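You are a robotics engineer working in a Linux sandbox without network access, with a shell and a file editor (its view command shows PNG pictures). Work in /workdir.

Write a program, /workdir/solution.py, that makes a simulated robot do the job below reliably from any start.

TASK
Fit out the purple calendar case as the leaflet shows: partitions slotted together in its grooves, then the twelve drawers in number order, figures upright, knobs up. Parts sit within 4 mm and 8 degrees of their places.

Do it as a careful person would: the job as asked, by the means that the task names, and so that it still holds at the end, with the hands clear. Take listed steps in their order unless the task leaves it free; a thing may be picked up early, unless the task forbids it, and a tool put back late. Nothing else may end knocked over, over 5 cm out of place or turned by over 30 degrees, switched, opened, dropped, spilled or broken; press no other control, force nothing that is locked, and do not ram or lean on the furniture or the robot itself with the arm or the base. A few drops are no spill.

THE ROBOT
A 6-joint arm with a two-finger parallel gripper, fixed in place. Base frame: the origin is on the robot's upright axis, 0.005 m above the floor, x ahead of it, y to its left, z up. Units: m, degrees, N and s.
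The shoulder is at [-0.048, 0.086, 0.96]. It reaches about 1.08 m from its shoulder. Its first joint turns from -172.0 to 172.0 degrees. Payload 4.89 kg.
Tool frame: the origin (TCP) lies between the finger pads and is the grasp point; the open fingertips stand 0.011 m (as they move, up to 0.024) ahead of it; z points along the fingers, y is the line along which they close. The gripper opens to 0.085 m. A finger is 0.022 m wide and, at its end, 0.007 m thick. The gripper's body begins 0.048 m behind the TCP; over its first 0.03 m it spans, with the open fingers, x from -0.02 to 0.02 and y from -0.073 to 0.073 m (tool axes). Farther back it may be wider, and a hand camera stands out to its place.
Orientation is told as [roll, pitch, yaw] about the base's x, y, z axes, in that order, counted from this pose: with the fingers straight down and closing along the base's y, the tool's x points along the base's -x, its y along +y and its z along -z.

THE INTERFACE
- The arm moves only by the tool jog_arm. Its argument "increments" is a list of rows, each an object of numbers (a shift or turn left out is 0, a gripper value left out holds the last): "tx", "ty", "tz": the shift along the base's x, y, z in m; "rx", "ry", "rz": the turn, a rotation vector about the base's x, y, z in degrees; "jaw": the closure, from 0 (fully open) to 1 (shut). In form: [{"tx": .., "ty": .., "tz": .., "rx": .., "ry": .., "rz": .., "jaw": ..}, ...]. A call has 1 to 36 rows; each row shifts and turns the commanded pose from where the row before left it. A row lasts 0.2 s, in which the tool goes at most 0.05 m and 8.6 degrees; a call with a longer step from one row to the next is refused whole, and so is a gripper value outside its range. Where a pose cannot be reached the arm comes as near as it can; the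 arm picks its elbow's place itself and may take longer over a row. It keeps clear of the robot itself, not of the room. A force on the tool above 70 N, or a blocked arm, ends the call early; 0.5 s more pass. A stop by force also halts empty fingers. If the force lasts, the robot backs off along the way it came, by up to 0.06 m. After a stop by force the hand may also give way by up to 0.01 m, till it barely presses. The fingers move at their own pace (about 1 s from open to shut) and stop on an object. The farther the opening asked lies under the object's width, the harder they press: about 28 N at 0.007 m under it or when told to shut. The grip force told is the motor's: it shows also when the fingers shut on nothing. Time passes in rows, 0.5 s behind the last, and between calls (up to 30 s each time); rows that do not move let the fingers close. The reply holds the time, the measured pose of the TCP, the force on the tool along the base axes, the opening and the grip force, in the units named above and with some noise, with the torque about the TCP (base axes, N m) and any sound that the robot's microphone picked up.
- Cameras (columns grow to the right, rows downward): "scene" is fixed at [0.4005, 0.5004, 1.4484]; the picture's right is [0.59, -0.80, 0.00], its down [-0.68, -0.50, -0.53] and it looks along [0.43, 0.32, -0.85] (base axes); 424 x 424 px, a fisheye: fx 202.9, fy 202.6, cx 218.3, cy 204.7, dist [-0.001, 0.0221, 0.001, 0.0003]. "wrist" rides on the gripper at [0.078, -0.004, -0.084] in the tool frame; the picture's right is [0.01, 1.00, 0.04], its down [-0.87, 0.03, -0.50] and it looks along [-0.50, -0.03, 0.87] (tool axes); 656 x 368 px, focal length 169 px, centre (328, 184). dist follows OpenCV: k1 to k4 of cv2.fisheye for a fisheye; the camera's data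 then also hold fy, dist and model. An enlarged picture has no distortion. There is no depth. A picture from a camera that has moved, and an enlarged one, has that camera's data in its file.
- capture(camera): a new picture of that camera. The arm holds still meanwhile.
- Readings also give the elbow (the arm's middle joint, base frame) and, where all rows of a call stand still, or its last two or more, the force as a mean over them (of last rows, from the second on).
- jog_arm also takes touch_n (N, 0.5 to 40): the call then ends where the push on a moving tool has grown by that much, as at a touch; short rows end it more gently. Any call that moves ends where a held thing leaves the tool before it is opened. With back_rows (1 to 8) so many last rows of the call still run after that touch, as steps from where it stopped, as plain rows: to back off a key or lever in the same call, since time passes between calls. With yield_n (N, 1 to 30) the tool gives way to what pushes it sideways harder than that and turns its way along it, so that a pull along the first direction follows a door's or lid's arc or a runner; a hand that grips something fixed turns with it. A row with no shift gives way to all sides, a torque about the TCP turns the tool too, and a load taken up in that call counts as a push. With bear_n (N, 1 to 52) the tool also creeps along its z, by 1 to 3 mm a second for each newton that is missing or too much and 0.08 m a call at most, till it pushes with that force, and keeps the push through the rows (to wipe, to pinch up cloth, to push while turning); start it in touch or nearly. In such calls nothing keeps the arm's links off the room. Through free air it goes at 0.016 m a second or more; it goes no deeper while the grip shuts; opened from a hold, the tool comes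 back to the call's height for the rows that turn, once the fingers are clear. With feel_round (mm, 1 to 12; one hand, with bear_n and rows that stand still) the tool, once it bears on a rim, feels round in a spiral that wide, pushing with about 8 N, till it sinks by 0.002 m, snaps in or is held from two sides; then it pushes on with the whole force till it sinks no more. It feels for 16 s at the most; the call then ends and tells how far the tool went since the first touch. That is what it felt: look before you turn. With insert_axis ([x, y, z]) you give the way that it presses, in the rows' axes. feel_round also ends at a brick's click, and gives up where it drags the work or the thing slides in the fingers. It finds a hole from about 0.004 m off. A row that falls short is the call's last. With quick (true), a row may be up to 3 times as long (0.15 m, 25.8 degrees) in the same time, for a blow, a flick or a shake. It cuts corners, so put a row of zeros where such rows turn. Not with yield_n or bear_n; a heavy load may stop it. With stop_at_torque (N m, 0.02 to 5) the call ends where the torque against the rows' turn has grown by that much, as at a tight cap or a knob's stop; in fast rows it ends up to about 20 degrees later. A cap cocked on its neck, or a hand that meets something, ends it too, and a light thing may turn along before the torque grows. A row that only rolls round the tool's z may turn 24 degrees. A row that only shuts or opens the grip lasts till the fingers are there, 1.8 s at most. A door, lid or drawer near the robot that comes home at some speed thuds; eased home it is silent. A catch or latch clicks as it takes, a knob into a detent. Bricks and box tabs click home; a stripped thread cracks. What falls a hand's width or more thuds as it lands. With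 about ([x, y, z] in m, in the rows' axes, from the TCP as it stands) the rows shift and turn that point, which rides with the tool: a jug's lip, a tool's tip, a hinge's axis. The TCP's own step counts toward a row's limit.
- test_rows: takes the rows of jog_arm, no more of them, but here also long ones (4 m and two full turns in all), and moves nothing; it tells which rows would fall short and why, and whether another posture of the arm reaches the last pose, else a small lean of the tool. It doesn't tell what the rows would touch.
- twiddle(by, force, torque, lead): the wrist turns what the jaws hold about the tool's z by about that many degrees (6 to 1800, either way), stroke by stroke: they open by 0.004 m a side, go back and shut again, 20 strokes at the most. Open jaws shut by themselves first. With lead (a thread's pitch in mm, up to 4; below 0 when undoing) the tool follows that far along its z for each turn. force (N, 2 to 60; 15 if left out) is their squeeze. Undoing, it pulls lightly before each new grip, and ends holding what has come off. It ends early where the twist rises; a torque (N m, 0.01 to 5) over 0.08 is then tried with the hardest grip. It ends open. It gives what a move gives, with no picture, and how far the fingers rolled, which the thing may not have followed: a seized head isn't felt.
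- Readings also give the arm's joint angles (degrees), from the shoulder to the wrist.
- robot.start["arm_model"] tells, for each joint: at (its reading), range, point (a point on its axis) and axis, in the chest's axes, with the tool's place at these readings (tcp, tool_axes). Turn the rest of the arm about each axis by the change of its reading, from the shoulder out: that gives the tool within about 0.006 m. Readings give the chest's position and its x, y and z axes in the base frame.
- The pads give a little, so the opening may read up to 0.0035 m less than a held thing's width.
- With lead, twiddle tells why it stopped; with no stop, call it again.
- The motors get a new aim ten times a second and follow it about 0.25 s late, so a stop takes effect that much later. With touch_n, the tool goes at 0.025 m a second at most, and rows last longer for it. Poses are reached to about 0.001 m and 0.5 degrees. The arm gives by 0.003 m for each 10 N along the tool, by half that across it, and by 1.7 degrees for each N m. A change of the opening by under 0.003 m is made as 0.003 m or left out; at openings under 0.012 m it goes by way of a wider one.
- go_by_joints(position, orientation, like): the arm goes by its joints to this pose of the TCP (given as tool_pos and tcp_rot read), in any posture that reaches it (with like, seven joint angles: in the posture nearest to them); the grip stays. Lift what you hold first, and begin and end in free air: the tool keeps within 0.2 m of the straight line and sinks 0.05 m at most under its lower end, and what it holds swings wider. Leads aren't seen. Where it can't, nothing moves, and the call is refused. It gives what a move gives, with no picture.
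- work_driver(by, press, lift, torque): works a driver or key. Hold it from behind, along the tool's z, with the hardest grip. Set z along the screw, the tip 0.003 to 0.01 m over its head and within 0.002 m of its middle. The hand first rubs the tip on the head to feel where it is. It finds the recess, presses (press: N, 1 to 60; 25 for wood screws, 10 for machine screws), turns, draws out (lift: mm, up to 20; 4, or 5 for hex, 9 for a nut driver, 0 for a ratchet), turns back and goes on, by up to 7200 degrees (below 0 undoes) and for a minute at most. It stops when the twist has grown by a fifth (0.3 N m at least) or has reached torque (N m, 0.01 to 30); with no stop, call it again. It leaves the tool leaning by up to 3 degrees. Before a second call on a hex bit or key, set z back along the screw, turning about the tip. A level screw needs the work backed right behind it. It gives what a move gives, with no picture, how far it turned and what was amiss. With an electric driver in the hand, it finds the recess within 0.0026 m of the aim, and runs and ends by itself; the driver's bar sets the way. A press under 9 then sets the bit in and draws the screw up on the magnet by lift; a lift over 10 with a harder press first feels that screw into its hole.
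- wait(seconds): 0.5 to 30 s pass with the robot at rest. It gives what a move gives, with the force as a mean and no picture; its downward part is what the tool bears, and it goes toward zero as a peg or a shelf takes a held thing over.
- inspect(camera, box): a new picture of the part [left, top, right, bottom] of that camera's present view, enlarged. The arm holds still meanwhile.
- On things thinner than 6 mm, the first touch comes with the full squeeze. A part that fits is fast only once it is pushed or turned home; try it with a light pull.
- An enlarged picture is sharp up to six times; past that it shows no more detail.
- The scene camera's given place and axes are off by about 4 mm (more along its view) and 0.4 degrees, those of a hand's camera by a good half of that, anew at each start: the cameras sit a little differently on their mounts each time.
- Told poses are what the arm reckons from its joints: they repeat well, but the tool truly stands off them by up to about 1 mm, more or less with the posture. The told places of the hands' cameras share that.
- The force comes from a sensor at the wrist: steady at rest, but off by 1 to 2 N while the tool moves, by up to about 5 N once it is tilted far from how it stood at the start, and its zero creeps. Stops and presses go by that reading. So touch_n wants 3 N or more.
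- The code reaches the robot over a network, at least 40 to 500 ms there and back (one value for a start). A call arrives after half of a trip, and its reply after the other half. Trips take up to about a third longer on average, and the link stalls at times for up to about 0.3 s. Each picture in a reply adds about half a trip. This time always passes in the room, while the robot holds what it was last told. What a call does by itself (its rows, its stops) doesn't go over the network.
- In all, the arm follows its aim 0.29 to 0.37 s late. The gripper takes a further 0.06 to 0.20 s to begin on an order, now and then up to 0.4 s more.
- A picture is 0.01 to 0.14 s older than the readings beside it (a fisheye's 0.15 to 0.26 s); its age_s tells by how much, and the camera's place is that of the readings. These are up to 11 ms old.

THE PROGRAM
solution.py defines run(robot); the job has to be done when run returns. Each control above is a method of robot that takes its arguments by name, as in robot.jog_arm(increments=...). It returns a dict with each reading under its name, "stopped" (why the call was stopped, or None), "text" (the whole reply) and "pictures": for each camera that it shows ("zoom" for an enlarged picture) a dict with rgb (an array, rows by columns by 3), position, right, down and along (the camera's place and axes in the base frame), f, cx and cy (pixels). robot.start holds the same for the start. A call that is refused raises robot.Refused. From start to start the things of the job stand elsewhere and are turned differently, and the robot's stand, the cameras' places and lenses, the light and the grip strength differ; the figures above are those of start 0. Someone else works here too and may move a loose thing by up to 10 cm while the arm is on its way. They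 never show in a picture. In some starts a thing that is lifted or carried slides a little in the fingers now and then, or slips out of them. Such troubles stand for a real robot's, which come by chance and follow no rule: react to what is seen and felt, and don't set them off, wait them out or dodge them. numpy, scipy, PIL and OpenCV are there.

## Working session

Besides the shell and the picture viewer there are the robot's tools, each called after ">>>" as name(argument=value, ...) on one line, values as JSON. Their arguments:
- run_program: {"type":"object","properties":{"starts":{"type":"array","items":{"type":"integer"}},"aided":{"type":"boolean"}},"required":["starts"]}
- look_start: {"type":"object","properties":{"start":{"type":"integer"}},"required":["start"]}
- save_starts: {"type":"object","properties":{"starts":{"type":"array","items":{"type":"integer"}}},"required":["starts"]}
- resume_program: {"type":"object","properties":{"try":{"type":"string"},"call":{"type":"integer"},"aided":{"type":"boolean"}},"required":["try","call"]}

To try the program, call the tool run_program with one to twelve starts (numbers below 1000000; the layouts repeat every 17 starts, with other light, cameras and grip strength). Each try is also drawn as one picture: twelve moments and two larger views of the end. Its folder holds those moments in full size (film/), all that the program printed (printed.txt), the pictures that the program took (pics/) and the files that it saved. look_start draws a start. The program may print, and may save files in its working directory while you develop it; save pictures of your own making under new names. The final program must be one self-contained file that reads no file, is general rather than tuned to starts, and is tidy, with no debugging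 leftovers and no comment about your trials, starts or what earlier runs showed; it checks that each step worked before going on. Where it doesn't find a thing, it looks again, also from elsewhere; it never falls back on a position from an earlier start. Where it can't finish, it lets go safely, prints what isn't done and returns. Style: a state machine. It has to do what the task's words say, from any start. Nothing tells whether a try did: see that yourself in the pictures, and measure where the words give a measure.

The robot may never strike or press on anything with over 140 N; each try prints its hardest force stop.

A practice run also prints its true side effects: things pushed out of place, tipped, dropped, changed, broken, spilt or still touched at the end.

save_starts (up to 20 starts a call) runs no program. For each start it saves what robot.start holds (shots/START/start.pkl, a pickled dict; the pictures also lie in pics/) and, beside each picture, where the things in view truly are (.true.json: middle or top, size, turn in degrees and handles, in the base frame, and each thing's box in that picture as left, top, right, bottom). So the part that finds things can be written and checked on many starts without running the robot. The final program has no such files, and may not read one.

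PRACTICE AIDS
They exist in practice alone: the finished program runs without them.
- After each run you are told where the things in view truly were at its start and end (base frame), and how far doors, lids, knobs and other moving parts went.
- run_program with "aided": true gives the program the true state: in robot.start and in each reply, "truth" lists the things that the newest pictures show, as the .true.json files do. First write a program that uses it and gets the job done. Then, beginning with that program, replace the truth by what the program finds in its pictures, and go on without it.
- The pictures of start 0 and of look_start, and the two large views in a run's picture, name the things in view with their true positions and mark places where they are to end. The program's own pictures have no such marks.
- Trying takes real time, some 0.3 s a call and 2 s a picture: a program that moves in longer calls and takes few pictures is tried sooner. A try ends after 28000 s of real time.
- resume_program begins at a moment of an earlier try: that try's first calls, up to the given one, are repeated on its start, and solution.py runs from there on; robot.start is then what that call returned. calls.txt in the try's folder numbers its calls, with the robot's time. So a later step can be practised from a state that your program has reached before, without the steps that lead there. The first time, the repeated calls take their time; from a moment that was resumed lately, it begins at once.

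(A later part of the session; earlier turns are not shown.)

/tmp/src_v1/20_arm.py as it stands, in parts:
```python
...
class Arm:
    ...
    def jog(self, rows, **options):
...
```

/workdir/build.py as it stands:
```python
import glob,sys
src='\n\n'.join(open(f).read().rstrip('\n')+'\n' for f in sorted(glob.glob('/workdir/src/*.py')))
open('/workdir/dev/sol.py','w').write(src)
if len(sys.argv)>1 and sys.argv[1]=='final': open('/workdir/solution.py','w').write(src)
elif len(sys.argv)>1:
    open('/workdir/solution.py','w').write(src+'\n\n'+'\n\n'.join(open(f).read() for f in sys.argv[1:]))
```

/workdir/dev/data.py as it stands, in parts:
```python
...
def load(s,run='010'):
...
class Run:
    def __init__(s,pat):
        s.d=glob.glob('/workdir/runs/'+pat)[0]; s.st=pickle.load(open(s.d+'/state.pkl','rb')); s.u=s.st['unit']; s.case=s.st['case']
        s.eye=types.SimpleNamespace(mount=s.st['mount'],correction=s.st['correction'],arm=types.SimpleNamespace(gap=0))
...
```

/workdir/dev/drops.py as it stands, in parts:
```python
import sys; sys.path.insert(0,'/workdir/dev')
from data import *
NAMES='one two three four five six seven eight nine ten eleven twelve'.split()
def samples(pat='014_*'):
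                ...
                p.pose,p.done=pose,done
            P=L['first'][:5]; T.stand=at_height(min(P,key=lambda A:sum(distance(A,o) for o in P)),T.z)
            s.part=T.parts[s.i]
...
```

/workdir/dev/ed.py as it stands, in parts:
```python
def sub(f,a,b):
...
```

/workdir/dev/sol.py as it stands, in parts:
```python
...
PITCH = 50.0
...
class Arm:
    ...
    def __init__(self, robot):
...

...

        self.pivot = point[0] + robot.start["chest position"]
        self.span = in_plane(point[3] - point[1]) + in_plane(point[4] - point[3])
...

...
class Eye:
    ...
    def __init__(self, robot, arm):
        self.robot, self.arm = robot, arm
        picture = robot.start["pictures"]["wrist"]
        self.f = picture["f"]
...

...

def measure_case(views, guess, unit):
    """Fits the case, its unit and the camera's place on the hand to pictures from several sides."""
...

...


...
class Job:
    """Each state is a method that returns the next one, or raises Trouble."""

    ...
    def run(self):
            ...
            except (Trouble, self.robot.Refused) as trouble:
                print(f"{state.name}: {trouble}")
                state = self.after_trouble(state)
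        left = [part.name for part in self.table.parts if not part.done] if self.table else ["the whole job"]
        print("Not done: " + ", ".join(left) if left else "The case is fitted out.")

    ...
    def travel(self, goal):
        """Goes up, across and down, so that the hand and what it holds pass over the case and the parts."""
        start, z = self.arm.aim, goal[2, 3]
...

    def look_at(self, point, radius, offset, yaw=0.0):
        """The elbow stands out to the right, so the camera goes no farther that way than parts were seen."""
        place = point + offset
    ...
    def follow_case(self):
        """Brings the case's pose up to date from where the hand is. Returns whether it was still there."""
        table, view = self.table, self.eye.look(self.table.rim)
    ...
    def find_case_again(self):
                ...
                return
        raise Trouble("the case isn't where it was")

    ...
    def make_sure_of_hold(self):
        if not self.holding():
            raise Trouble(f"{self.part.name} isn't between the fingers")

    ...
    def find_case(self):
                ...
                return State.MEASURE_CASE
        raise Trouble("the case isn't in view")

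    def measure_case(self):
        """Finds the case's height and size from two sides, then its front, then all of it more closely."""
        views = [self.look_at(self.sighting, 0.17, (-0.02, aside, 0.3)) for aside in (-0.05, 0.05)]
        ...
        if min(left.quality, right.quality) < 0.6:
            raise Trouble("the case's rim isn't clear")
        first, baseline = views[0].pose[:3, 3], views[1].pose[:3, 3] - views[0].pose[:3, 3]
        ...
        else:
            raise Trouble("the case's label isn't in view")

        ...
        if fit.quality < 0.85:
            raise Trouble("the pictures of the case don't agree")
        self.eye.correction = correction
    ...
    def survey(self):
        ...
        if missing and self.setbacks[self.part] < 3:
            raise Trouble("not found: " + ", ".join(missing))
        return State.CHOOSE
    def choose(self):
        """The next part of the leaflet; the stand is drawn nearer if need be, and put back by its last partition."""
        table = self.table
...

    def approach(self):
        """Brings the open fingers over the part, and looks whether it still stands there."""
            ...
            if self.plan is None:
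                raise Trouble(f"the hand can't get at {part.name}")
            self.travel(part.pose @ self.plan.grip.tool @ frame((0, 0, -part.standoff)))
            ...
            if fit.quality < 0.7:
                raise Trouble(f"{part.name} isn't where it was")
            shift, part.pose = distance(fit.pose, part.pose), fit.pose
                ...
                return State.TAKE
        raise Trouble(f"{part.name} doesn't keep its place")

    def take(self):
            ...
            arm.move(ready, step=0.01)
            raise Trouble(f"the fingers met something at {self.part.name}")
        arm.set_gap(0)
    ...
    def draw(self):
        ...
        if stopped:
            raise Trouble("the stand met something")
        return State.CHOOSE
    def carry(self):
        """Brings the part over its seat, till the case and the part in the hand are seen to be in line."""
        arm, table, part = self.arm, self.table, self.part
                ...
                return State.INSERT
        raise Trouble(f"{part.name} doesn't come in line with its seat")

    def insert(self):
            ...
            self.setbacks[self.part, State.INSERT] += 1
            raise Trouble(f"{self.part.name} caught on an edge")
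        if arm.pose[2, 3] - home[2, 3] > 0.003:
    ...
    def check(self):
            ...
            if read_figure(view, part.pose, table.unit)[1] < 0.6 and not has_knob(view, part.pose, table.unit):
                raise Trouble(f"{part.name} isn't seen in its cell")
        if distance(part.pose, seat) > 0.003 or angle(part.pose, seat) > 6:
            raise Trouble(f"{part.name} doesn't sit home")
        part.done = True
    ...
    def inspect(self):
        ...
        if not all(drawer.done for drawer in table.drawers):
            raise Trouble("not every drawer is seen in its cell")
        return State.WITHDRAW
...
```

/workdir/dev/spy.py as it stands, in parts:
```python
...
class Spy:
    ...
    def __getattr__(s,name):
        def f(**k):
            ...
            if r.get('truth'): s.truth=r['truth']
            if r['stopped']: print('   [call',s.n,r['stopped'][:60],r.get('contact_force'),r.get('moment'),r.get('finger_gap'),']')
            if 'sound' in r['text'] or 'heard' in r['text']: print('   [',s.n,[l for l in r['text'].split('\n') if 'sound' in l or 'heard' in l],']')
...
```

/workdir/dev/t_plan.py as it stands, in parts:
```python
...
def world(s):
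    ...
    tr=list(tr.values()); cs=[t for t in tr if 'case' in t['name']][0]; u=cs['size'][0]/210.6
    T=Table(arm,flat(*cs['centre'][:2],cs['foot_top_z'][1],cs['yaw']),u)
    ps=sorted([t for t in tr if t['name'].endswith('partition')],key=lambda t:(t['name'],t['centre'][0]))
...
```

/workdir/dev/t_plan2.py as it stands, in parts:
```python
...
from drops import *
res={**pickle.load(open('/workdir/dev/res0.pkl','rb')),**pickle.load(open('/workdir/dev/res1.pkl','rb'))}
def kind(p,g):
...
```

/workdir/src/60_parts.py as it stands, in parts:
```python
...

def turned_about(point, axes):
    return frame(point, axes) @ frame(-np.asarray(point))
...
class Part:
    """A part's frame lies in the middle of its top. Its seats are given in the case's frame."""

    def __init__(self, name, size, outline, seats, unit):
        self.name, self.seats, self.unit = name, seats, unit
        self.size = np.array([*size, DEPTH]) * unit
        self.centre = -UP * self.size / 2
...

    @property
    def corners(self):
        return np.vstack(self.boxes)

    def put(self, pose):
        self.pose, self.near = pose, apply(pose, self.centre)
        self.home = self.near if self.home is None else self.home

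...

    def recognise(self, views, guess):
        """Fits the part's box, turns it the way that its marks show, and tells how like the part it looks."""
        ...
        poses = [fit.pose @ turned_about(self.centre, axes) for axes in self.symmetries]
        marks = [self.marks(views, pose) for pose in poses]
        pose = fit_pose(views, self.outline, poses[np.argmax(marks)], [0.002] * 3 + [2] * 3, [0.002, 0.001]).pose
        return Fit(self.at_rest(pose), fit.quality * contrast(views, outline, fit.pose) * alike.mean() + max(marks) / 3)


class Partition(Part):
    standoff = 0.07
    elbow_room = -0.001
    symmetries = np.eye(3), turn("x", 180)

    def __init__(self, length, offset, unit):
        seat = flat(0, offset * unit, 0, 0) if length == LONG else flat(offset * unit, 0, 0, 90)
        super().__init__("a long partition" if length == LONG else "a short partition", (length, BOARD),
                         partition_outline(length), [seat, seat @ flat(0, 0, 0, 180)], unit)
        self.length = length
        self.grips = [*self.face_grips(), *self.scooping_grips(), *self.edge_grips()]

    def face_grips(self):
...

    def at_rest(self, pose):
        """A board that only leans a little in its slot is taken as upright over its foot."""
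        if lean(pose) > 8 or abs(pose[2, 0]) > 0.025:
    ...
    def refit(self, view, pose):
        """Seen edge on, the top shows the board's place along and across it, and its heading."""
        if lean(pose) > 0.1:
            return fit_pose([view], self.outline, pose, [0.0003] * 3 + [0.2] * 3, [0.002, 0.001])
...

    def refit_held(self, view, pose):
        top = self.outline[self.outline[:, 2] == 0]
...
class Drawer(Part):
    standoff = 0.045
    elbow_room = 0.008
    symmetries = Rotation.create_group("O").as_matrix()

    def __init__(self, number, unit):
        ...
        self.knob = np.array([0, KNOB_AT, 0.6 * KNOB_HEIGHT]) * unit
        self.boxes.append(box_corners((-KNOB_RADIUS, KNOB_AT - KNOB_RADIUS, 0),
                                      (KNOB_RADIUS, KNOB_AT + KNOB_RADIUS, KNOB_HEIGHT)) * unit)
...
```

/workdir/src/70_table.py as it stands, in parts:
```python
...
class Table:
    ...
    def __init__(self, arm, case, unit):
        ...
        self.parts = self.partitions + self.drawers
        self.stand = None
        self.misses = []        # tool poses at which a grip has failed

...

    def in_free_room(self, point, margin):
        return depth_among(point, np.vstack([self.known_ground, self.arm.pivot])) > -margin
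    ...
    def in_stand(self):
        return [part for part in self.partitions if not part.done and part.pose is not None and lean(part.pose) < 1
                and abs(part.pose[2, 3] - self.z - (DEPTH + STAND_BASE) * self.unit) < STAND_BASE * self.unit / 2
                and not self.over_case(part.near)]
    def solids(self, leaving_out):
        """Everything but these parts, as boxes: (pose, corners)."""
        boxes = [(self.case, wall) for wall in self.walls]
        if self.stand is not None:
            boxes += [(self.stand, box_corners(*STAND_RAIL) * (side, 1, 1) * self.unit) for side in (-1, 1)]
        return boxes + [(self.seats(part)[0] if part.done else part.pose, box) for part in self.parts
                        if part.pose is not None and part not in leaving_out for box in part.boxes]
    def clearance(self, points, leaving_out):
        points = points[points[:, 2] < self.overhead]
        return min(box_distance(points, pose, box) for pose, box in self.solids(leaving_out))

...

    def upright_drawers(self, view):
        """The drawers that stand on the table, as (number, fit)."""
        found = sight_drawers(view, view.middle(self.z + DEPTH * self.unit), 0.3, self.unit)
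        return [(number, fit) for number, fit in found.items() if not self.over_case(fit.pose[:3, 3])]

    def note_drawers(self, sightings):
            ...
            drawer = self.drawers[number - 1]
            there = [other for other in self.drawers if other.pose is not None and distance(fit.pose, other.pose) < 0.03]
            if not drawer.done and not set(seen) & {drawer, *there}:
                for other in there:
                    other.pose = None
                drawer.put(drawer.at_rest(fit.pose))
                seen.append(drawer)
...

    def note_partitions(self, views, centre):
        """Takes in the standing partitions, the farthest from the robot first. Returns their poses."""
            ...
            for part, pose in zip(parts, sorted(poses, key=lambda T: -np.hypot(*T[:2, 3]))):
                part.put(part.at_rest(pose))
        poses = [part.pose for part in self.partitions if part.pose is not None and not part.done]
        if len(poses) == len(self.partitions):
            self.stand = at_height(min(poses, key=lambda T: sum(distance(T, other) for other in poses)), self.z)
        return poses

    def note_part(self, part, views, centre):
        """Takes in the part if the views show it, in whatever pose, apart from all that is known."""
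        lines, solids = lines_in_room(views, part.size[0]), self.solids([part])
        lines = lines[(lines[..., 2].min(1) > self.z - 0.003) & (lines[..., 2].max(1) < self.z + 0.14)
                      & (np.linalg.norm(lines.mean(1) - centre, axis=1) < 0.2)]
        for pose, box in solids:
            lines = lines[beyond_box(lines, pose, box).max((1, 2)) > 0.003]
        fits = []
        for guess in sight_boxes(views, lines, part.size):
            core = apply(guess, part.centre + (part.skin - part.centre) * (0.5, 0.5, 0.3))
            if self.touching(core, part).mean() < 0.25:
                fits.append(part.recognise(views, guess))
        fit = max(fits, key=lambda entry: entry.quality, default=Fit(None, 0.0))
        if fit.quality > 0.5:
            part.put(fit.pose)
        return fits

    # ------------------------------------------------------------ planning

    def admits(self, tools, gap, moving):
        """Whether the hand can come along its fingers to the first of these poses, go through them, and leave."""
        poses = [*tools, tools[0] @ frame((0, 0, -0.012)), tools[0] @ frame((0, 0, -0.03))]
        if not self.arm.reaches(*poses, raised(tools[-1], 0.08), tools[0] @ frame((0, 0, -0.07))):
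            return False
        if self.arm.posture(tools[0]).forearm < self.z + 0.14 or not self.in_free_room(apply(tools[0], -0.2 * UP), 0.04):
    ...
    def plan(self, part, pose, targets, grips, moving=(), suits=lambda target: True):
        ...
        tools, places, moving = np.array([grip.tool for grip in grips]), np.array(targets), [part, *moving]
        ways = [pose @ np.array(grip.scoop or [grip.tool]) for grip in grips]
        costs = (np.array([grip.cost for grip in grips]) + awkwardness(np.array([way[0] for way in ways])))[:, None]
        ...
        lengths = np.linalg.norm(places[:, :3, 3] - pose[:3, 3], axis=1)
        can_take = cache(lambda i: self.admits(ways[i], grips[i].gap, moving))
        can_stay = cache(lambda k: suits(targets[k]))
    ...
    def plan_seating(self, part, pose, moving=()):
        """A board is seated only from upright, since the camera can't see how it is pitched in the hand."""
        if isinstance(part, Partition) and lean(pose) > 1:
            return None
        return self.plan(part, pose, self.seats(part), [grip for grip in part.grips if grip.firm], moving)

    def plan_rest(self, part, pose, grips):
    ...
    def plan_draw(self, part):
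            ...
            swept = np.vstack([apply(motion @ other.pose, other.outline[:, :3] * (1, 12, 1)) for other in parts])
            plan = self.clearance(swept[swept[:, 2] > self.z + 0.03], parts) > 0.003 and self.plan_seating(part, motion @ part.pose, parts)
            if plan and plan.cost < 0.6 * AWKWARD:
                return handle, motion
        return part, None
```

```bash
cd /workdir && cat > src/80_job.py <<'EOF'
# ---------------------------------------------------------------- the state machine

State = Enum("State", "FIND_CASE MEASURE_CASE SURVEY CHOOSE SEARCH APPROACH TAKE DRAW DRAG SET_DOWN REGRIP "
                      "CARRY INSERT CHECK INSPECT RECOVER GIVE_UP WITHDRAW END")

# Where the camera is pointed to look over the work top: so far ahead, and so far left of a line.
SURVEY = [(0.62, 0), (0.62, -0.24), (0.88, -0.24), (0.62, -0.48), (0.88, -0.48), (0.88, 0), (0.85, 0.28), (0.6, 0.28)]

# Where the camera stands to see one place from all sides, and the hand's yaw there.
ALL_SIDES = [((-0.06, 0.03, 0.26), 0), ((-0.03, -0.13, 0.23), 70), ((0.04, 0, 0.27), 0), ((-0.03, 0.13, 0.23), -70),
             ((-0.15, 0, 0.22), 0)]


class Job:
    """Each state is a method that returns the next one, or raises Trouble."""

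    def __init__(self, robot):
        self.robot = robot
        self.arm = Arm(robot)
        self.eye = Eye(robot, self.arm)
        self.steps = Counter()      # by part
        self.setbacks = Counter()   # by part, and by part and state
        self.failed = None          # the state in which the last trouble came
        self.sighting = None        # roughly where the case is
        self.table = None
        self.part = None            # the part being worked on
        self.purpose = None         # the state that it is taken for
        self.plan = None
        self.hold = None            # its pose in the tool frame, while it is held
        self.motion = None          # how the stand is to be drawn by it
        self.drawn = np.eye(4)      # how the stand has been drawn so far

    def run(self):
        state = State.FIND_CASE
        while state is not State.END:
            self.steps[self.part] += 1
            if self.steps[self.part] > 120 and state is not State.WITHDRAW:
                state = State.GIVE_UP
            try:
                state = getattr(self, state.name.lower())()
            except (Trouble, self.robot.Refused) as trouble:
                print(f"{state.name}: {trouble}")
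                state = self.after_trouble(state)
        left = [part.name for part in self.table.parts if not part.done] if self.table else ["the whole job"]
        print("Not done: " + ", ".join(left) if left else "The case is fitted out.")

    def after_trouble(self, state):
        if state in (State.GIVE_UP, State.WITHDRAW):
            return State(state.value + 1)
        self.failed = state
        self.setbacks.update([self.part, (self.part, state)])
        return State.RECOVER if self.setbacks[self.part, state] < (3 if state is State.SEARCH else 10) else State.GIVE_UP

    # ------------------------------------------------------------ looking

    def elsewhere(self, state, by):
        """A level shift that differs after each setback in this state."""
        again = self.setbacks[self.part, state]
        return turn("z", 130 * again)[:, 0] * by * min(again, 1)

    def look_at(self, point, radius, offset, yaw=0.0):
        """The elbow stands out to the right, so the camera goes no farther that way than parts were seen."""
        place = point + offset
        place[1] = max(place[1], min(0.0, self.table.known_ground[:, 1].min() + 0.04) if self.table else 0.0)
        self.travel(self.eye.facing(point, place, yaw))
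        return self.eye.look(point + radius * np.array([turn("z", a)[0] for a in range(0, 360, 30)]))

    def look_round(self, start):
        """Pictures of the whole work top."""
        for x, y in SURVEY:
            point = start + (x, y, 0)
            yield self.look_at(point, 0.2, ((0.55 - point[0]) / 3, 0, 0.34))

    def look_at_partitions(self, pose):
        centre = np.r_[pose[:2, 3], self.table.z + 0.03]
        across = turn("z", heading(pose))[:, 1]
        across *= np.sign(across @ self.arm.inward(centre))
        views = [self.look_at(centre, 0.19, across * aside + UP * height)
                 for aside, height in ((-0.06, 0.3), (0.05, 0.3), (0.16, 0.26))]
        return self.table.note_partitions(views, centre)

    def follow_case(self):
        """Brings the case's pose up to date from where the hand is. Returns whether it was still there."""
        table, view = self.table, self.eye.look(self.table.rim)
        if self.hold is not None:
            view.hide(apply(view.tool @ self.hold, self.part.corners))
        fit = fit_pose([view], scaled(case_outline(), table.unit), table.case,
                       [0.005, 0.005, 0.0005, 0.01, 0.01, 3], [0.004, 0.002, 0.001])
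        if fit.quality > 0.7:
            table.case = flat(*fit.pose[:2, 3], table.case[2, 3], heading(fit.pose))
        return fit.quality > 0.7

    def find_case_again(self):
        table = self.table
        for offset in ((-0.03, 0, 0.36), (-0.1, 0.08, 0.34), (-0.1, -0.08, 0.34)):
            fit, _ = sight_case(self.look_at(table.case[:3, 3], 0.25, offset), table.case[:3, 3], 0.28, [table.unit])
            if fit.quality > 0.5:
                yaw = heading(table.case) + wrap(heading(fit.pose) - heading(table.case), 180)
                table.case = flat(*fit.pose[:3, 3], yaw)
                self.follow_case()
                return
        raise Trouble("the case isn't where it was")

    def follow_hold(self):
        """Brings the part's pose in the hand up to date."""
        view = self.eye.look(apply(self.arm.pose @ self.hold, self.part.corners))
        fit = self.part.refit_held(view, view.tool @ self.hold)
        if fit.quality > 0.6:
            self.hold = inverse(view.tool) @ fit.pose

    # ------------------------------------------------------------ moving and holding

    def travel(self, goal):
        """Goes up, across and down, so that the hand and what it holds pass over the case and the parts."""
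        start, z = self.arm.aim, goal[2, 3]
        if self.table:
            points = hand_points(round(self.arm.gap, 2))
            if self.hold is not None:
                points = np.vstack([points, apply(self.hold, self.part.corners)])
            lowest = min((points @ T[2, :3]).min() for T in [start] + self.arm.way(start, goal))
            z = self.table.overhead(self.part if self.hold is not None else None) - lowest
        self.arm.move(*(at_height(T, max(z, T[2, 3])) for T in (start, goal)), goal)

    def holding(self):
        return abs(self.arm.gap - self.plan.grip.width) < min(0.004, 0.6 * self.plan.grip.width)

    def make_sure_of_hold(self):
        if not self.holding():
            raise Trouble(f"{self.part.name} isn't between the fingers")

    def let_go(self):
        self.part.put(self.arm.pose @ self.hold)
        self.hold = None
        self.arm.set_gap(max(self.plan.grip.gap - 0.004, self.arm.gap + 0.004))
        self.arm.move(backed_off(self.arm.aim), raised(backed_off(self.arm.aim), 0.03), step=0.02)

    def put_back(self):
        origin = self.part.pose @ inverse(self.hold)
        self.travel(raised(frame(origin[:3, 3], self.arm.aim[:3, :3]) if self.plan.grip.scoop else origin, 0.06))
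        self.arm.probe(raised(self.arm.aim, -0.062))
        self.let_go()

    def press(self, point, force):
        """Presses on a point in the case with shut fingers. Returns how far above it they were stopped."""
        tool = tips_at(point, hand_axes(yaw_and_tilt(self.arm.aim[:3, :3])[0]))
        self.travel(raised(tool, DEPTH * self.table.unit + 0.012))
        if self.arm.gap > 0.002:
            self.arm.set_gap(0)
        if not self.arm.probe(raised(tool, 0.005), force):
            self.arm.probe(raised(tool, -0.007), force, step=0.002)
        return self.arm.pose[2, 3] - tool[2, 3]

    def plans(self):
        """What to take the part for, and how: the best first."""
        table, part = self.table, self.part
        if self.motion is not None:
            yield State.DRAW, table.plan(part, part.pose, [self.motion @ part.pose], part.grips, table.in_stand())
        yield State.CARRY, table.plan_seating(part, part.pose)
        yield State.SET_DOWN, table.plan_rest(part, part.pose, part.grips)
        yield State.DRAG, table.plan_drag(part, self.steps[part])
        raise Trouble(f"the hand can't get at {part.name}")

    # ------------------------------------------------------------ states

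    def find_case(self):
        z = self.robot.start["chest position"][2] - 0.17
        for view in self.look_round(self.elsewhere(State.FIND_CASE, 0.07) + (0, 0.25, z)):
            fit, _ = sight_case(view, view.middle(z), 0.38, UNITS)
            if fit.quality > 0.3:
                self.sighting = fit.pose[:3, 3] + self.elsewhere(State.MEASURE_CASE, 0.015)
                return State.MEASURE_CASE
        raise Trouble("the case isn't in view")

    def measure_case(self):
        """Finds the case's height and size from two sides, then its front, then all of it more closely."""
        views = [self.look_at(self.sighting, 0.17, (-0.02, aside, 0.3)) for aside in (-0.05, 0.05)]
        (left, unit), (right, _) = (sight_case(view, self.sighting, 0.2, UNITS) for view in views)
        if min(left.quality, right.quality) < 0.6:
            raise Trouble("the case's rim isn't clear")
        first, baseline = views[0].pose[:3, 3], views[1].pose[:3, 3] - views[0].pose[:3, 3]
        stretch = baseline @ baseline / ((baseline + left.pose[:3, 3] - right.pose[:3, 3]) @ baseline)
        case, unit = flat(*(first + (left.pose[:3, 3] - first) * stretch), heading(left.pose)), unit * stretch

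        fronts = sorted((case, case @ flat(0, 0, 0, 180)), key=lambda T: T[:3, 1] @ self.arm.inward(T[:3, 3]))
        for front, back in (fronts, fronts[::-1]):
            out = -front[:3, 1]
            yaw = np.clip(wrap(heading(front) + 90), -80, 80)
            views.append(self.look_at(case[:3, 3] + 0.04 * out, 0.14, 0.17 * out + 0.24 * UP, yaw))
            labelled = has_label(views[-1], front, unit)
            if labelled is not None:
                break
        else:
            raise Trouble("the case's label isn't in view")

        views += [self.look_at(case[:3, 3], 0.13, turn("z", yaw) @ (-back_off, 0, height), yaw)
                  for yaw, back_off, height in ((80, 0.07, 0.2), (0, 0.1, 0.19), (0, 0.0, 0.18), (-80, 0.07, 0.2))]
        fit, unit, correction = measure_case(views, front if labelled else back, unit)
        if fit.quality < 0.85:
            raise Trouble("the pictures of the case don't agree")
        self.eye.correction = correction
        self.table = Table(self.arm, fit.pose, unit)
        return State.SURVEY

    def survey(self):
        table, views, sightings = self.table, [], []
        for view in self.look_round(self.elsewhere(State.SURVEY, 0.07) + table.case[:3, 3] * (0, 1, 1)):
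            views.append(view)
            sightings += table.upright_drawers(view)
            table.note_drawers(sightings)
        poses = [pose for pose, _ in table.loose_partitions(views, table.case[:3, 3], 0.7)]
        for _ in range(2):
            if poses and any(part.pose is None for part in table.partitions):
                middle = np.mean([pose[:3, 3] for pose in poses if distance(pose, poses[0]) < 0.22], axis=0)
                poses = self.look_at_partitions(frame(middle, poses[0][:3, :3]))
        for part in table.parts:
            part.learn_tint(views)
        missing = [part.name for part in table.parts if part.pose is None]
        if missing and self.setbacks[self.part, State.SURVEY] < 2:
            raise Trouble("not found: " + ", ".join(missing))
        return State.CHOOSE

    def choose(self):
        """The next part of the leaflet; the stand is drawn nearer if need be, and put back by its last partition."""
        table = self.table
        part = next((part for part in table.parts if not part.done), None)
        self.part, self.motion = part, None
        if part is None:
            return State.INSPECT
        if part.pose is None:
            return State.SEARCH
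        if table.height_in_seat(part) is not None and self.setbacks[part, State.CHECK] < 2:
            return State.CHECK
        if table.in_stand() == [part] and np.abs(apply(self.drawn, part.near) - part.near).max() > 0.005:
            self.motion = inverse(self.drawn)
        elif part in table.in_stand() and not table.is_handy(part, part.pose, AWKWARD):
            self.part, self.motion = table.plan_draw(part)
        return State.APPROACH

    def search(self):
        """Looks for the part where it was last, where it was first, then all over the work top."""
        table, part = self.table, self.part
        self.find_case_again()
        if part in table.in_stand():
            self.look_at_partitions(part.pose)
            return State.CHOOSE
        part.pose = None
        places = [place[:2] for place in (part.near, part.home) if place is not None]
        for place in places + list(np.add(SURVEY, (0, table.case[1, 3]))):
            centre = np.r_[place, table.z + 0.03] + self.elsewhere(State.SEARCH, 0.04)
            views = [self.look_at(centre, 0.14 + part.size[0] / 4, offset, yaw) for offset, yaw in ALL_SIDES]
            table.note_part(part, views, centre)
            if part.pose is not None:
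                return State.CHOOSE
        raise Trouble(f"{part.name} isn't in view")

    def approach(self):
        """Brings the open fingers over the part, and looks whether it is still there."""
        part = self.part
        for _ in range(3):
            self.purpose, self.plan = next((purpose, plan) for purpose, plan in self.plans() if plan)
            self.travel(raised(backed_off(way_of(self.plan.grip, part.pose)[0]), part.standoff))
            self.arm.set_gap(self.plan.grip.gap)
            fit = part.refit(self.eye.look(apply(part.pose, part.corners)), part.pose)
            if fit.quality < (0.7 if is_upright(part.pose) else 0.4):
                raise Trouble(f"{part.name} isn't where it was")
            shift = distance(fit.pose, part.pose)
            part.put(fit.pose)
            if shift < 0.005 and self.arm.reaches(*way_of(self.plan.grip, part.pose), spare=0.003):
                return State.DRAG if self.purpose is State.DRAG else State.TAKE
        raise Trouble(f"{part.name} doesn't keep its place")

    def take(self):
        arm, way = self.arm, way_of(self.plan.grip, self.part.pose)
        ready = backed_off(way[0])
        self.table.misses.append(way[0])
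        arm.move(ready)
        arm.settle(ready)
        if arm.probe(arm.aim @ inverse(ready) @ way[0], force=5) and distance(arm.pose, way[0]) > 0.004:
            arm.move(ready, step=0.01)
            raise Trouble(f"the fingers met something at {self.part.name}")
        if len(way) > 1:
            arm.move(*way[1:], step=0.003)
        arm.set_gap(0)
        # The fingers set the part square between them; the rest of the hand's error stays in the hold.
        error = inverse(arm.pose) @ way[-1]
        self.hold = nudge(np.r_[error[:3, 3], spin_of(error[:3, :3])] * (1, 0, 1, 0, 1, 0)) @ inverse(self.plan.grip.tool)
        self.make_sure_of_hold()
        self.table.misses.pop()
        return self.purpose

    def draw(self):
        table, before = self.table, self.arm.pose
        stopped = self.arm.probe(self.motion @ self.arm.aim, force=10, step=0.004)
        motion = self.arm.pose @ inverse(before) if stopped else self.motion
        self.drawn = motion @ self.drawn
        table.rails = [(motion @ pose, box) for pose, box in table.rails]
        self.let_go()
        self.look_at_partitions(self.part.pose)
        if stopped:
            raise Trouble("the stand met something")
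        return State.CHOOSE

    def drag(self):
        arm, part = self.arm, self.part
        start = part.pose @ self.plan.grip.tool
        arm.move(backed_off(start))
        if not (arm.probe(start) or arm.probe(raised(start, -0.01), step=0.002)):
            raise Trouble(f"{part.name} isn't under the fingers")
        arm.follow([frame(self.plan.target[:3, 3] - part.pose[:3, 3]) @ arm.aim], 0.0015, bear_n=4)
        arm.aim = arm.pose
        arm.move(raised(arm.aim, 0.04), step=0.01)
        part.put(self.plan.target)
        return State.SEARCH

    def set_down(self):
        """Puts the part on a rest from which it can be taken in a better way."""
        arm = self.arm
        arm.move(raised(arm.aim, 0.02), step=0.008)
        self.travel(raised(self.plan.target @ inverse(self.hold), 0.04))
        self.make_sure_of_hold()
        self.follow_hold()
        tool = self.plan.target @ inverse(self.hold)
        arm.move(at_height(tool, arm.aim[2, 3]))
        arm.probe(raised(tool, -0.001), step=0.003)
        self.make_sure_of_hold()
        if isinstance(self.part, Partition) and is_upright(self.plan.target):
            return State.REGRIP
        self.let_go()
        return State.SEARCH

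    def regrip(self):
        """Lets a partition settle on the rim between loose fingers, takes it anew and sees where it ends."""
        arm, table, part = self.arm, self.table, self.part
        part.put(self.plan.target)
        grips = [grip for grip in part.grips if grip.firm and grip.tool[1, 1] * self.plan.grip.tool[1, 1] > 0]
        plan = table.plan(part, part.pose, table.seats(part), grips)
        if plan is None:
            self.let_go()
            return State.SEARCH
        arm.set_gap(part.size[1] + 0.005)
        arm.move(part.pose @ plan.grip.tool, step=0.005)
        arm.set_gap(0)
        self.purpose, self.plan, self.hold = State.CARRY, plan, inverse(plan.grip.tool)
        self.make_sure_of_hold()
        lifted = raised(arm.aim, 0.025)
        arm.move(lifted, frame(lifted[:3, 0] * (0.035, 0.035, 0)) @ lifted, step=0.012)
        self.hold = self.hold @ frame((part.slide_seen(self.eye, arm.pose @ self.hold), 0, 0))
        return State.CARRY

    def carry(self):
        """Brings the part over its seat, till the case and the part in the hand are seen to be in line."""
        arm, table, part = self.arm, self.table, self.part
        seat = min(part.seats, key=lambda seat: angle(table.case @ seat, self.plan.target))
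        height = table.overhead(part) + part.size[2]
        arm.move(raised(arm.aim, 0.02), step=0.012)
        for _ in range(5):
            self.travel(at_height(table.case @ seat, height) @ inverse(self.hold))
            self.make_sure_of_hold()
            if not self.follow_case():
                self.find_case_again()
                continue
            self.follow_hold()
            self.plan = self.plan._replace(target=table.case @ seat)
            if distance(arm.pose @ self.hold, at_height(self.plan.target, height)) < 0.004:
                return State.INSERT
        raise Trouble(f"{part.name} doesn't come in line with its seat")

    def insert(self):
        arm, depth = self.arm, self.part.size[2]
        aside = self.elsewhere(State.INSERT, 0.0012) * (self.setbacks[self.part, State.INSERT] > 1)
        home = self.plan.target @ frame(aside) @ inverse(self.hold)
        mouth = raised(home, depth + 0.004)
        arm.move(at_height(home, arm.aim[2, 3]))
        if not arm.probe(mouth):
            arm.settle(mouth)
            arm.probe(raised(arm.aim, -depth - 0.005))
        self.make_sure_of_hold()
        if arm.pose[2, 3] - home[2, 3] > depth - 0.008:
            raise Trouble(f"{self.part.name} caught on an edge")
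        if arm.pose[2, 3] - home[2, 3] > 0.003:
            arm.probe(at_height(arm.aim, home[2, 3]), force=10, step=0.003)
        self.let_go()
        return State.CHECK

    def check(self):
        """A partition is pressed home and felt to be flush; a drawer is seen in its cell, and pressed if in doubt."""
        table, part = self.table, self.part
        doubt = self.setbacks[part] or (table.height_in_seat(part) or 1) > 0.002
        if not self.follow_case():
            self.find_case_again()
        seat = table.seats(part)[0]
        part.put(seat)
        if isinstance(part, Drawer):
            view = self.look_at(seat[:3, 3], 0.05, self.elsewhere(State.CHECK, 0.04) + 0.19 * UP)
            if not part.shows_figure(view, seat):
                raise Trouble(f"{part.name} isn't seen in its cell")
        if isinstance(part, Partition) or doubt:
            for force in (5, 15):
                proud = np.array([self.press(point, force) for point in apply(seat, part.pressing_points)])
                if proud.max() < 0.001:
                    break
            if np.abs(proud).max() > 0.003:
                raise Trouble(f"{part.name} doesn't sit home")
        part.done = True
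        return State.CHOOSE

    def inspect(self):
        table = self.table
        self.find_case_again()
        views = [self.look_at(table.case[:3, 3], 0.13, self.elsewhere(State.INSPECT, 0.03) + (-0.01, aside, 0.22))
                 for aside in (-0.04, 0.04)]
        for drawer in table.drawers:
            drawer.done = any(drawer.shows_figure(view, table.seats(drawer)[0]) for view in views)
        if not all(drawer.done for drawer in table.drawers):
            raise Trouble("not every drawer is seen in its cell")
        return State.WITHDRAW

    def recover(self):
        """Goes on with a part that is still held, levelling a partition that has caught; else looks for it."""
        arm, part = self.arm, self.part
        if self.table is None:
            return State.FIND_CASE
        if part is None:
            return State.SURVEY if self.failed is State.SURVEY else State.CHOOSE
        if self.hold is None:
            return State.SEARCH
        if self.failed is State.TAKE or self.purpose is State.DRAW:
            self.let_go()
        elif self.holding():
            if self.failed is State.INSERT and isinstance(part, Partition):
                rest = self.table.plan_rest(part, raised(arm.pose @ self.hold, 0.02), [self.plan.grip])
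                self.purpose, self.plan = (State.SET_DOWN, rest) if rest else (self.purpose, self.plan)
            return self.purpose
        elif arm.gap > 0.001:
            self.put_back()
        else:
            here = apply(arm.pose @ self.hold, part.centre)
            part.near = here + np.clip((part.near - here) / 2, -0.035, 0.035)
            part.pose, self.hold = None, None
            arm.move(raised(arm.aim, 0.05))
        return State.SEARCH

    def give_up(self):
        if self.hold is not None and self.arm.gap > 0.001:
            self.put_back()
        return State.WITHDRAW

    def withdraw(self):
        if self.hold is not None:
            self.let_go()
        self.arm.move(raised(self.arm.aim, 0.1))
        return State.END


def run(robot):
    Job(robot).run()
EOF
python3 - <<'EOF'
import sys,re; sys.path.insert(0,'dev')
from ed import sub
sub('P','''def turned_about''','''def way_of(grip, pose):
    """The poses that the open fingers go through to take a part at this pose."""
    return pose @ np.array(grip.scoop or [grip.tool])


def backed_off(tool, by=0.025):
    return tool @ frame((0, 0, -by))


def is_upright(pose):
    return lean(pose) < 0.5


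def turned_about''')
sub('P','''        self.pose, self.near = pose, apply(pose, self.centre)
''','''        self.pose, self.near = self.at_rest(pose), apply(pose, self.centre)
''')
sub('P','''    def recognise(self''','''    def learn_tint(self, views):
        tints = [] if self.pose is None else self.tints(views, self.pose)
        self.tint = np.median(tints, axis=0) if len(tints) else None

    def recognise(self''')
sub('P','''        marks = [self.marks(views, pose) for pose in poses]
        pose = fit_pose(views, self.outline, poses[np.argmax(marks)], [0.002] * 3 + [2] * 3, [0.002, 0.001]).pose
        return Fit(self.at_rest(pose), fit.quality * contrast(views, outline, fit.pose) * alike.mean() + max(marks) / 3)
''','''        pose = max(poses, key=lambda T: self.marks(views, T) + 0.05 * T[2, 2])
        quality = fit.quality * contrast(views, outline, fit.pose) * alike.mean() + self.marks(views, pose) / 3
        return Fit(fit_pose(views, self.outline, pose, [0.002] * 3 + [2] * 3, [0.002, 0.001]).pose, quality)
''')
sub('P','    standoff = 0.045\n','    standoff = 0.02\n')
sub('P','    standoff = 0.07\n','    standoff = 0.045\n')
sub('P','''        self.length = length
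''','''        self.length = length
        self.pressing_points = np.outer((-1, 1), ((length - PITCH) / 2 * unit, 0, 0))
''')
sub('P','''        self.boxes.append(box_corners((-KNOB''','''        self.pressing_points = np.array([[0, KNOB_AT, KNOB_HEIGHT]]) * unit
        self.boxes.append(box_corners((-KNOB''')
s=open('src/60_parts.py').read()
s=re.sub(r'    def gripped\(self, hold\):\n.*?\n\n','',s,flags=re.S)
s=s.replace('if lean(pose) > 0.1:','if not is_upright(pose):')
open('src/60_parts.py','w').write(s)
sub('P','''    def at_rest(self, pose):
        return pose if''','''    def shows_figure(self, view, pose):
        number, likeness = read_figure(view, pose, self.unit)
        return number == self.number and likeness > 0.55

    def at_rest(self, pose):
        return pose if''')
sub('T','''        self.stand = None
''','''        self.rails = []         # the stand's, as boxes
''')
sub('T','''        boxes = [(self.case, wall) for wall in self.walls]
        if self.stand is not None:
            boxes += [(self.stand, box_corners(*STAND_RAIL) * (side, 1, 1) * self.unit) for side in (-1, 1)]
''','''        boxes = [(self.case, wall) for wall in self.walls] + self.rails
''')
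sub('T','''            self.stand = at_height(min(poses, key=lambda T: sum(distance(T, other) for other in poses)), self.z)
''','''            stand = at_height(min(poses, key=lambda T: sum(distance(T, other) for other in poses)), self.z)
            self.rails = [(stand, box_corners(*STAND_RAIL) * (side, 1, 1) * self.unit) for side in (-1, 1)]
''')
sub('T','''    @property
    def overhead(self):
        return self.case[2, 3] + KNOB_HEIGHT * self.unit + 0.012

''','')
sub('T','''    def in_free_room(self''','''    def overhead(self, held):
        """A height that is clear of all but the part that is held."""
        tops = [apply(pose, box)[:, 2].max() for pose, box in self.solids([held])]
        return max(self.case[2, 3] + KNOB_HEIGHT * self.unit, *tops) + 0.012

    def in_free_room(self''')
sub('T','''        points = points[points[:, 2] < self.overhead]
''','''        points = points[points[:, 2] < self.case[2, 3] + 0.03]
''')
sub('T','''part.pose is not None and lean(part.pose) < 1
''','''part.pose is not None and is_upright(part.pose)
''')
sub('T','''    def upright_drawers(self, view):
        """The drawers that stand on the table, as (number, fit)."""
        found = sight_drawers(view, view.middle(self.z + DEPTH * self.unit), 0.3, self.unit)
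        return [(number, fit) for number, fit in found.items() if not self.over_case(fit.pose[:3, 3])]
''','''    def upright_drawers(self, view, in_case=False):
        """The drawers that stand on the table, or those in the case, as (number, fit)."""
        top = self.case[2, 3] if in_case else self.z + DEPTH * self.unit
        found = sight_drawers(view, view.middle(top), 0.3, self.unit)
        return [(number, fit) for number, fit in found.items() if self.over_case(fit.pose[:3, 3]) == in_case]
''')
sub('T','''            there = [other for other in self.drawers if other.pose is not None and distance(fit.pose, other.pose) < 0.03]
            if not drawer.done and not set(seen) & {drawer, *there}:
''','''            there = [other for other in self.drawers if other.pose is not None and distance(fit.pose, other.pose) < 0.03]
            if not any(other.done or other in seen for other in (drawer, *there)):
''')
sub('T','drawer.put(drawer.at_rest(fit.pose))','drawer.put(fit.pose)')
sub('T','part.put(part.at_rest(pose))','part.put(pose)')
s=open('src/70_table.py').read()
a=s.index('    def note_part(self'); b=s.index('    # ------------------------------------------------------------ planning')
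s=s[:a]+'''    def note_part(self, part, views, centre):
        """Takes in the part if the views show it, in whatever pose, apart from all that is known."""
        radius = 0.2
        if isinstance(part, Drawer):
            self.note_drawers([sighting for view, in_case in product(views[:3:2], (False, True))
                               for sighting in self.upright_drawers(view, in_case)])
        if part.pose is not None:
            centre, radius = part.near, 0.05
        lines = lines_in_room(views, part.size[0])
        lines = lines[(lines[..., 2].min(1) > self.z - 0.003) & (lines[..., 2].max(1) < self.z + 0.14)
                      & (np.linalg.norm(lines.mean(1) - centre, axis=1) < radius)]
        for pose, box in self.solids([part]):
            lines = lines[beyond_box(lines, pose, box).max((1, 2)) > 0.003]
        core = part.centre + (part.skin - part.centre) * (0.5, 0.5, 0.3)
        fits = [part.recognise(views, guess) for guess in sight_boxes(views, lines, part.size)
                if self.touching(apply(guess, core), part).mean() < 0.25]
        fit = max(fits, key=lambda entry: entry.quality, default=Fit(None, 0.0))
        if fit.quality > 0.62:
            part.put(fit.pose)

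'''+s[b:]
open('src/70_table.py','w').write(s)
sub('T','''        poses = [*tools, tools[0] @ frame((0, 0, -0.012)), tools[0] @ frame((0, 0, -0.03))]
        if not self.arm.reaches(*poses, raised(tools[-1], 0.08), tools[0] @ frame((0, 0, -0.07))):
''','''        poses = [*tools, backed_off(tools[0], 0.012), backed_off(tools[0])]
        if not self.arm.reaches(*poses, raised(tools[-1], 0.08), raised(poses[-1], 0.045)):
''')
sub('T','''[pose @ np.array(grip.scoop or [grip.tool]) for grip in grips]''','''[way_of(grip, pose) for grip in grips]''')
sub('T','''cache(lambda i: self.admits(ways[i], grips[i].gap, moving))''','''cache(lambda i: not self.has_missed(ways[i][0]) and self.admits(ways[i], grips[i].gap, moving))''')
sub('T','''    def admits(self''','''    def has_missed(self, tool):
        return any(distance(tool, miss) < 0.004 and angle(tool, miss) < 12 for miss in self.misses)

    def admits(self''')
sub('T','''        """A board is seated only from upright, since the camera can't see how it is pitched in the hand."""
        if isinstance(part, Partition) and lean(pose) > 1:
            return None
        return self.plan(part, pose, self.seats(part), [grip for grip in part.grips if grip.firm], moving)
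''','''        if lean(pose) > part.greatest_lean:
            return None
        return self.plan(part, pose, self.seats(part), [grip for grip in part.grips if grip.firm], moving)

    def is_handy(self, part, pose, limit, moving=()):
        plan = self.plan_seating(part, pose, moving)
        return plan is not None and plan.cost < limit
''')
sub('T','''            plan = self.clearance(swept[swept[:, 2] > self.z + 0.03], parts) > 0.003 and self.plan_seating(part, motion @ part.pose, parts)
            if plan and plan.cost < 0.6 * AWKWARD:
''','''            if (self.clearance(swept[swept[:, 2] > self.z + 0.03], parts) > 0.003
                    and self.is_handy(part, motion @ part.pose, 0.6 * AWKWARD, parts)):
''')
sub('P','    elbow_room = -0.001\n','    elbow_room = -0.001\n    greatest_lean = 1\n')
sub('P','    elbow_room = 0.008\n','    elbow_room = 0.008\n    greatest_lean = 70\n')
sub('P','''    """A part's frame lies in the middle of its top. Its seats are given in the case's frame."""
''','''    """A part's frame lies in the middle of its top. Its seats are given in the case's frame.

    Each kind tells from how high it is looked at before it is taken (standoff), how much room it wants on a
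    rest (elbow_room), and from what lean it may go straight to its seat (greatest_lean)."""
''')
EOF
cat > dev/trace.py <<'EOF'
NAMES='one two three four five six seven eight nine ten eleven twelve'.split()
def true_of(job,part):
    tr=job.robot.truth or []
    key='day %s drawer'%NAMES[part.number-1] if isinstance(part,Drawer) else ('long' if part.length==LONG else 'short')+' partition'
    c=sorted([t for t in tr if key in t['name']],key=lambda t:0 if part.near is None else np.linalg.norm(part.near-t['centre']))[:1]
    return [(t['centre'],t['yaw'],t['tilt'],t['foot_top_z']) for t in c]
def gkind(g): return 'scoop' if g.scoop else 'firm' if g.firm else 'tip' if g.width==0 else 'face' if g.width<0.02 else 'body'
def wrap_state(name):
    f=getattr(Job,name)
    def g(self):
        n0=self.robot.n
        if name=='recover': print('!! recover',self.robot.n,self.part and self.part.name,self.arm.gap,mm(self.arm.pose)[:3])
        try: return f(self)
        finally:
            x=''; p=self.part
            if name=='measure_case' and self.table: x=(mm(self.table.case),self.table.unit*210600,mm(self.eye.correction))
            if name=='choose': x=(p and p.name,self.motion is not None and mm(self.motion))
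            if name=='approach' and self.plan and p.pose is not None:
                a,b=(yaw_and_tilt(P[:3,:3]) for P in (way_of(self.plan.grip,p.pose)[0],self.plan.target@self.plan.grip.tool))
                x='%s %s c%.0f yaw%.0f/%.0f tilt%.0f/%.0f lean%.0f->%.0f'%(self.purpose.name,gkind(self.plan.grip),self.plan.cost,a[0],b[0],np.linalg.norm(a[1]),np.linalg.norm(b[1]),lean(p.pose),lean(self.plan.target))
            if name=='take': x=self.arm.gap
            if name=='regrip' and self.hold is not None: x=mm(self.plan.grip.tool@self.hold)
            if name in('insert','set_down'): x=mm(inverse(self.plan.target)@(self.arm.pose@self.hold if self.hold is not None else p.pose))
            if name=='search' and p: x=('!!',p.pose is not None and (p.near*1000,round(lean(p.pose))),true_of(self,p))
            print(name,n0,self.robot.n,x)
    setattr(Job,name,g)
for st in State:
    if st is not State.END: wrap_state(st.name.lower())
def wrap_refit(cls,name):
    f=getattr(cls,name)
    def g(self,view,pose):
        r=f(self,view,pose); print('   ',name,round(r.quality,2),mm(inverse(pose)@r.pose)); return r
    setattr(cls,name,g)
for c in (Drawer,Partition):
    for n in ('refit','refit_held'): wrap_refit(c,n)
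_fc=Job.follow_case
def fc(self):
    c=self.table.case; r=_fc(self); print('    case',r,mm(inverse(c)@self.table.case)[[0,1,5]]); return r
Job.follow_case=fc
_pr=Job.press
def pr(self,*a):
    r=_pr(self,*a); print('    press',round(r*1000,1),self.arm.reading['contact_force']); return r
Job.press=pr
_sf=Drawer.shows_figure
def sf(self,view,pose):
    n,l=read_figure(view,pose,self.unit); print('    figure',self.number,n,'%.2f'%l); return _sf(self,view,pose)
Drawer.shows_figure=sf
_rc=Part.recognise; QS=[]
def rc(self,views,guess):
    r=_rc(self,views,guess); QS.append(r); return r
Part.recognise=rc
_np=Table.note_part; SEARCHES=[]
def np_(self,part,views,centre):
    QS.clear(); SEARCHES.append(dict(call=LOOKS[-1][0],i=self.parts.index(part),centre=centre,case=self.case,rails=self.rails,parts=[(p.pose,p.done,p.home,p.near,p.tint) for p in self.parts]))
    _np(self,part,views,centre); SEARCHES[-1]['found']=part.pose
    print('    note_part',[(round(float(f.quality),2),(apply(f.pose,part.centre)*1000).round().tolist()) for f in sorted(QS,key=lambda f:-f.quality)[:1]])
Table.note_part=np_
_lk=Eye.look; LOOKS=[]
def lk(self,*a,**k):
    v=_lk(self,*a,**k); LOOKS.append((self.robot.n,self.arm.gap)); return v
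Eye.look=lk
def run(robot):
    job=Job(Spy(robot)); job.robot.job=job
    try: job.run()
    finally:
        T=job.table
        pickle.dump(dict(mount=job.eye.mount,correction=job.eye.correction,looks=LOOKS,searches=SEARCHES,case=T and T.case,unit=T and T.unit,parts=T and [(p.pose,p.done) for p in T.parts],start={k:v for k,v in robot.start.items() if k!='pictures'}),open('state.pkl','wb'))
    print(' '*3000)
EOF
python3 build.py && python3 -c "import sys; sys.path.insert(0,'dev'); import sol"
```

```text
(no output)
```

```bash
cd /workdir && python3 - <<'EOF'
s=open('dev/drops.py').read()
s=s.replace("T.stand=at_height(min(P,key=lambda A:sum(distance(A,o) for o in P)),T.z)","st=at_height(min(P,key=lambda A:sum(distance(A,o) for o in P)),T.z); T.rails=[(st,box_corners(*STAND_RAIL)*(side,1,1)*T.unit) for side in (-1,1)]")
open('dev/drops.py','w').write(s)
EOF
cat > dev/t_lost.py <<'EOF'
import sys,time; sys.path.insert(0,'/workdir/dev')
from drops import *
res={**pickle.load(open('/workdir/dev/res0.pkl','rb')),**pickle.load(open('/workdir/dev/res1.pkl','rb'))}
known={}; earlier={}
_rc=Part.recognise; QS=[]
def rc(self,views,guess):
    r=_rc(self,views,guess); QS.append(r); return r
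Part.recognise=rc
for s in samples(sys.argv[1]):
    T,p=s.T,s.part
    if s.name not in res: continue
    for (r,i),P in known.items():
        if r==s.name[:3]: T.parts[i].put(P)
    p.pose=s.first[s.i]; e=earlier.setdefault(s.name[:3],[])
    if e: p.learn_tint(e)
    e+=s.views[:3:2]
    t0=time.time(); p.pose=None; QS.clear(); T.note_part(p,s.views,s.centre); fits=sorted(QS,key=lambda f:-f.quality); P=res[s.name]; known[s.name[:3],s.i]=P
    second=next((f.quality for f in fits if np.linalg.norm(apply(P,p.centre)-apply(f.pose,p.centre))>0.03),0)
    tn=p.tints(s.views,P)
    print(s.name,'%.2f/%.2f'%(fits[0].quality if fits else 0,second),'a%.2f'%(np.abs(tn-np.median(tn,axis=0)).max(1)<0.1).mean(),p.tint is not None and '%.2f'%(np.abs(tn-p.tint).max(1)<0.1).mean(),round(lean(P)),p.pose is not None and '%.1f %.0f'%(distance(P,p.pose)*1000,angle(P,p.pose)),'%.0fs'%(time.time()-t0),flush=True)
EOF
cat > dev/drop.py <<'EOF'
_move=Arm.move; _carry=Job.carry; DROP=dict(n=None,done=set())
def carry_(self):
    i=self.table.parts.index(self.part)
    if 'rng' not in DROP: DROP['rng']=np.random.default_rng(int(abs(self.robot.start['tool_pos'][2]*1e4+self.robot.start['tool_pos'][0]*1e7)))
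    if i in WHICH and i not in DROP['done']:
        DROP['done'].add(i); arm,T,rng=self.arm,self.table,DROP['rng']
        arm.move(raised(arm.aim,0.02),step=0.012)
        goal=at_height(self.plan.target,T.overhead(self.part)+DEPTH*T.unit)@inverse(self.hold); up=at_height(arm.aim,goal[2,3])
        a=arm.way(arm.aim,up); b=arm.way(up,goal); poses=[arm.aim]+a+b+b[-1:]*3
        rows=[dict(zip(("tx","ty","tz","rx","ry","rz"),np.r_[q[:3,3]-p[:3,3],spin_of(q[:3,:3]@p[:3,:3].T)].tolist())) for p,q in zip(poses,poses[1:])]
        k=len(a)+1+int(rng.random()**1.5*min(len(b),9 if i<5 else 12))
        rows[k]['jaw']=0.6; arm.jog(rows[:k+2]); arm.aim=arm.pose; arm.set_gap(0.03)
        print('!! DROP',self.part.name,k-len(a),len(b)); arm.move(raised(arm.aim,0.03)); arm.set_gap(0)
        raise Trouble('dropped')
    return _carry(self)
Job.carry=carry_
_choose=Job.choose
def choose_(self):
    r=_choose(self)
    return State.WITHDRAW if self.part is not None and self.motion is None and self.table.parts.index(self.part)>max(WHICH) else r
Job.choose=choose_
EOF
(timeout 570 python3 dev/t_lost.py '014_start21[023]' > /tmp/a.txt 2>&1 & timeout 570 python3 dev/t_lost.py '014_start21[4689]' > /tmp/b.txt 2>&1; wait); paste /tmp/a.txt /tmp/b.txt
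```

```text
210:4 0.97/0.00 a0.92 False 0 0.0 0 12s	214:p2 0.81/0.58 a0.99 False 119 0.0 0 8s
210:5 0.87/0.10 a1.00 1.00 90 0.0 0 11s	214:p3 0.79/0.32 a0.86 0.86 10 0.0 0 7s
210:6 0.94/0.00 a0.94 0.94 6 0.0 0 10s	214:p4 0.95/0.52 a0.95 0.95 89 0.0 0 6s
210:7 0.96/0.04 a0.96 0.83 90 0.0 0 10s	216:5 1.01/0.35 a0.91 False 0 0.0 0 12s
210:8 0.73/0.00 a1.00 1.00 90 0.0 0 9s	216:6 0.83/0.00 a0.99 False 90 0.0 0 9s
210:9 0.74/0.27 a0.78 0.78 0 0.0 0 11s	216:7 0.85/0.30 a0.82 False 53 0.0 0 11s
210:10 0.87/0.12 a0.97 0.97 90 0.0 0 9s	216:8 1.04/0.00 a0.94 0.94 0 0.0 0 11s
210:11 0.06/0.06 a0.78 0.00 64 False 11s	216:9 0.74/0.00 a0.63 0.64 0 0.0 0 10s
210:12 0.76/0.19 a1.00 1.00 89 0.0 0 10s	216:10 1.01/0.00 a0.93 0.93 0 0.0 0 12s
212:p1 0.89/0.56 a1.00 False 89 0.0 0 10s	216:11 0.88/0.00 a0.81 0.83 0 0.0 0 11s
212:p2 0.86/0.58 a0.98 0.98 121 0.0 0 8s	218:2 1.07/0.00 a0.92 False 0 0.0 0 11s
212:p3 0.95/0.53 a0.99 1.00 0 0.0 0 7s	218:3 1.09/0.36 a0.95 False 0 0.0 0 11s
212:p4 1.07/0.73 a1.00 1.00 93 0.0 0 7s	218:4 1.04/0.00 a0.94 False 0 0.0 0 11s
213:1 1.05/0.00 a0.92 False 0 0.0 0 12s	218:5 1.03/0.00 a0.89 0.93 0 0.0 0 11s
213:2 0.85/0.00 a0.98 False 89 0.0 0 9s	218:6 1.01/0.05 a0.92 0.92 45 0.0 0 10s
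213:3 0.90/0.00 a0.91 0.97 89 0.0 0 11s	218:7 0.96/0.16 a0.94 0.94 31 0.0 0 10s
213:4 0.96/0.00 a0.87 0.87 35 0.0 0 11s	218:8 0.94/0.00 a1.00 1.00 90 0.0 0 9s
213:5 0.88/0.13 a1.00 1.00 90 0.0 0 11s	218:9 0.99/0.00 a0.91 0.90 0 0.0 0 12s
213:6 1.01/0.00 a0.91 0.91 0 0.0 0 11s	218:10 1.05/0.00 a0.93 0.94 0 0.0 0 12s
213:7 1.06/0.01 a0.99 0.99 90 0.0 0 9s	218:11 0.92/0.01 a1.00 1.00 89 0.0 0 10s
213:8 0.79/0.79 a0.99 0.00 89 113.5 105 9s	218:12 1.11/0.00 a0.91 0.91 0 0.0 0 12s
213:9 0.78/0.04 a0.86 0.78 90 0.0 0 10s	219:p2 0.93/0.57 a0.98 False 0 0.0 0 8s
213:10 1.03/0.00 a0.92 0.93 0 0.0 0 12s	219:p3 0.96/0.30 a1.00 0.99 89 0.0 0 6s
213:11 0.87/0.10 a1.00 1.00 90 0.0 0 11s	219:p4 0.85/0.27 a1.00 0.99 88 0.0 0 6s
213:12 1.05/0.07 a0.90 0.90 0 0.0 0 11s	
```

```bash
cd /workdir && echo 'WHICH={0,1,2,3,4,5,6,7,8}' > dev/which.py && python3 build.py dev/spy.py dev/trace.py dev/which.py dev/drop.py
```

```text
(no output)
```

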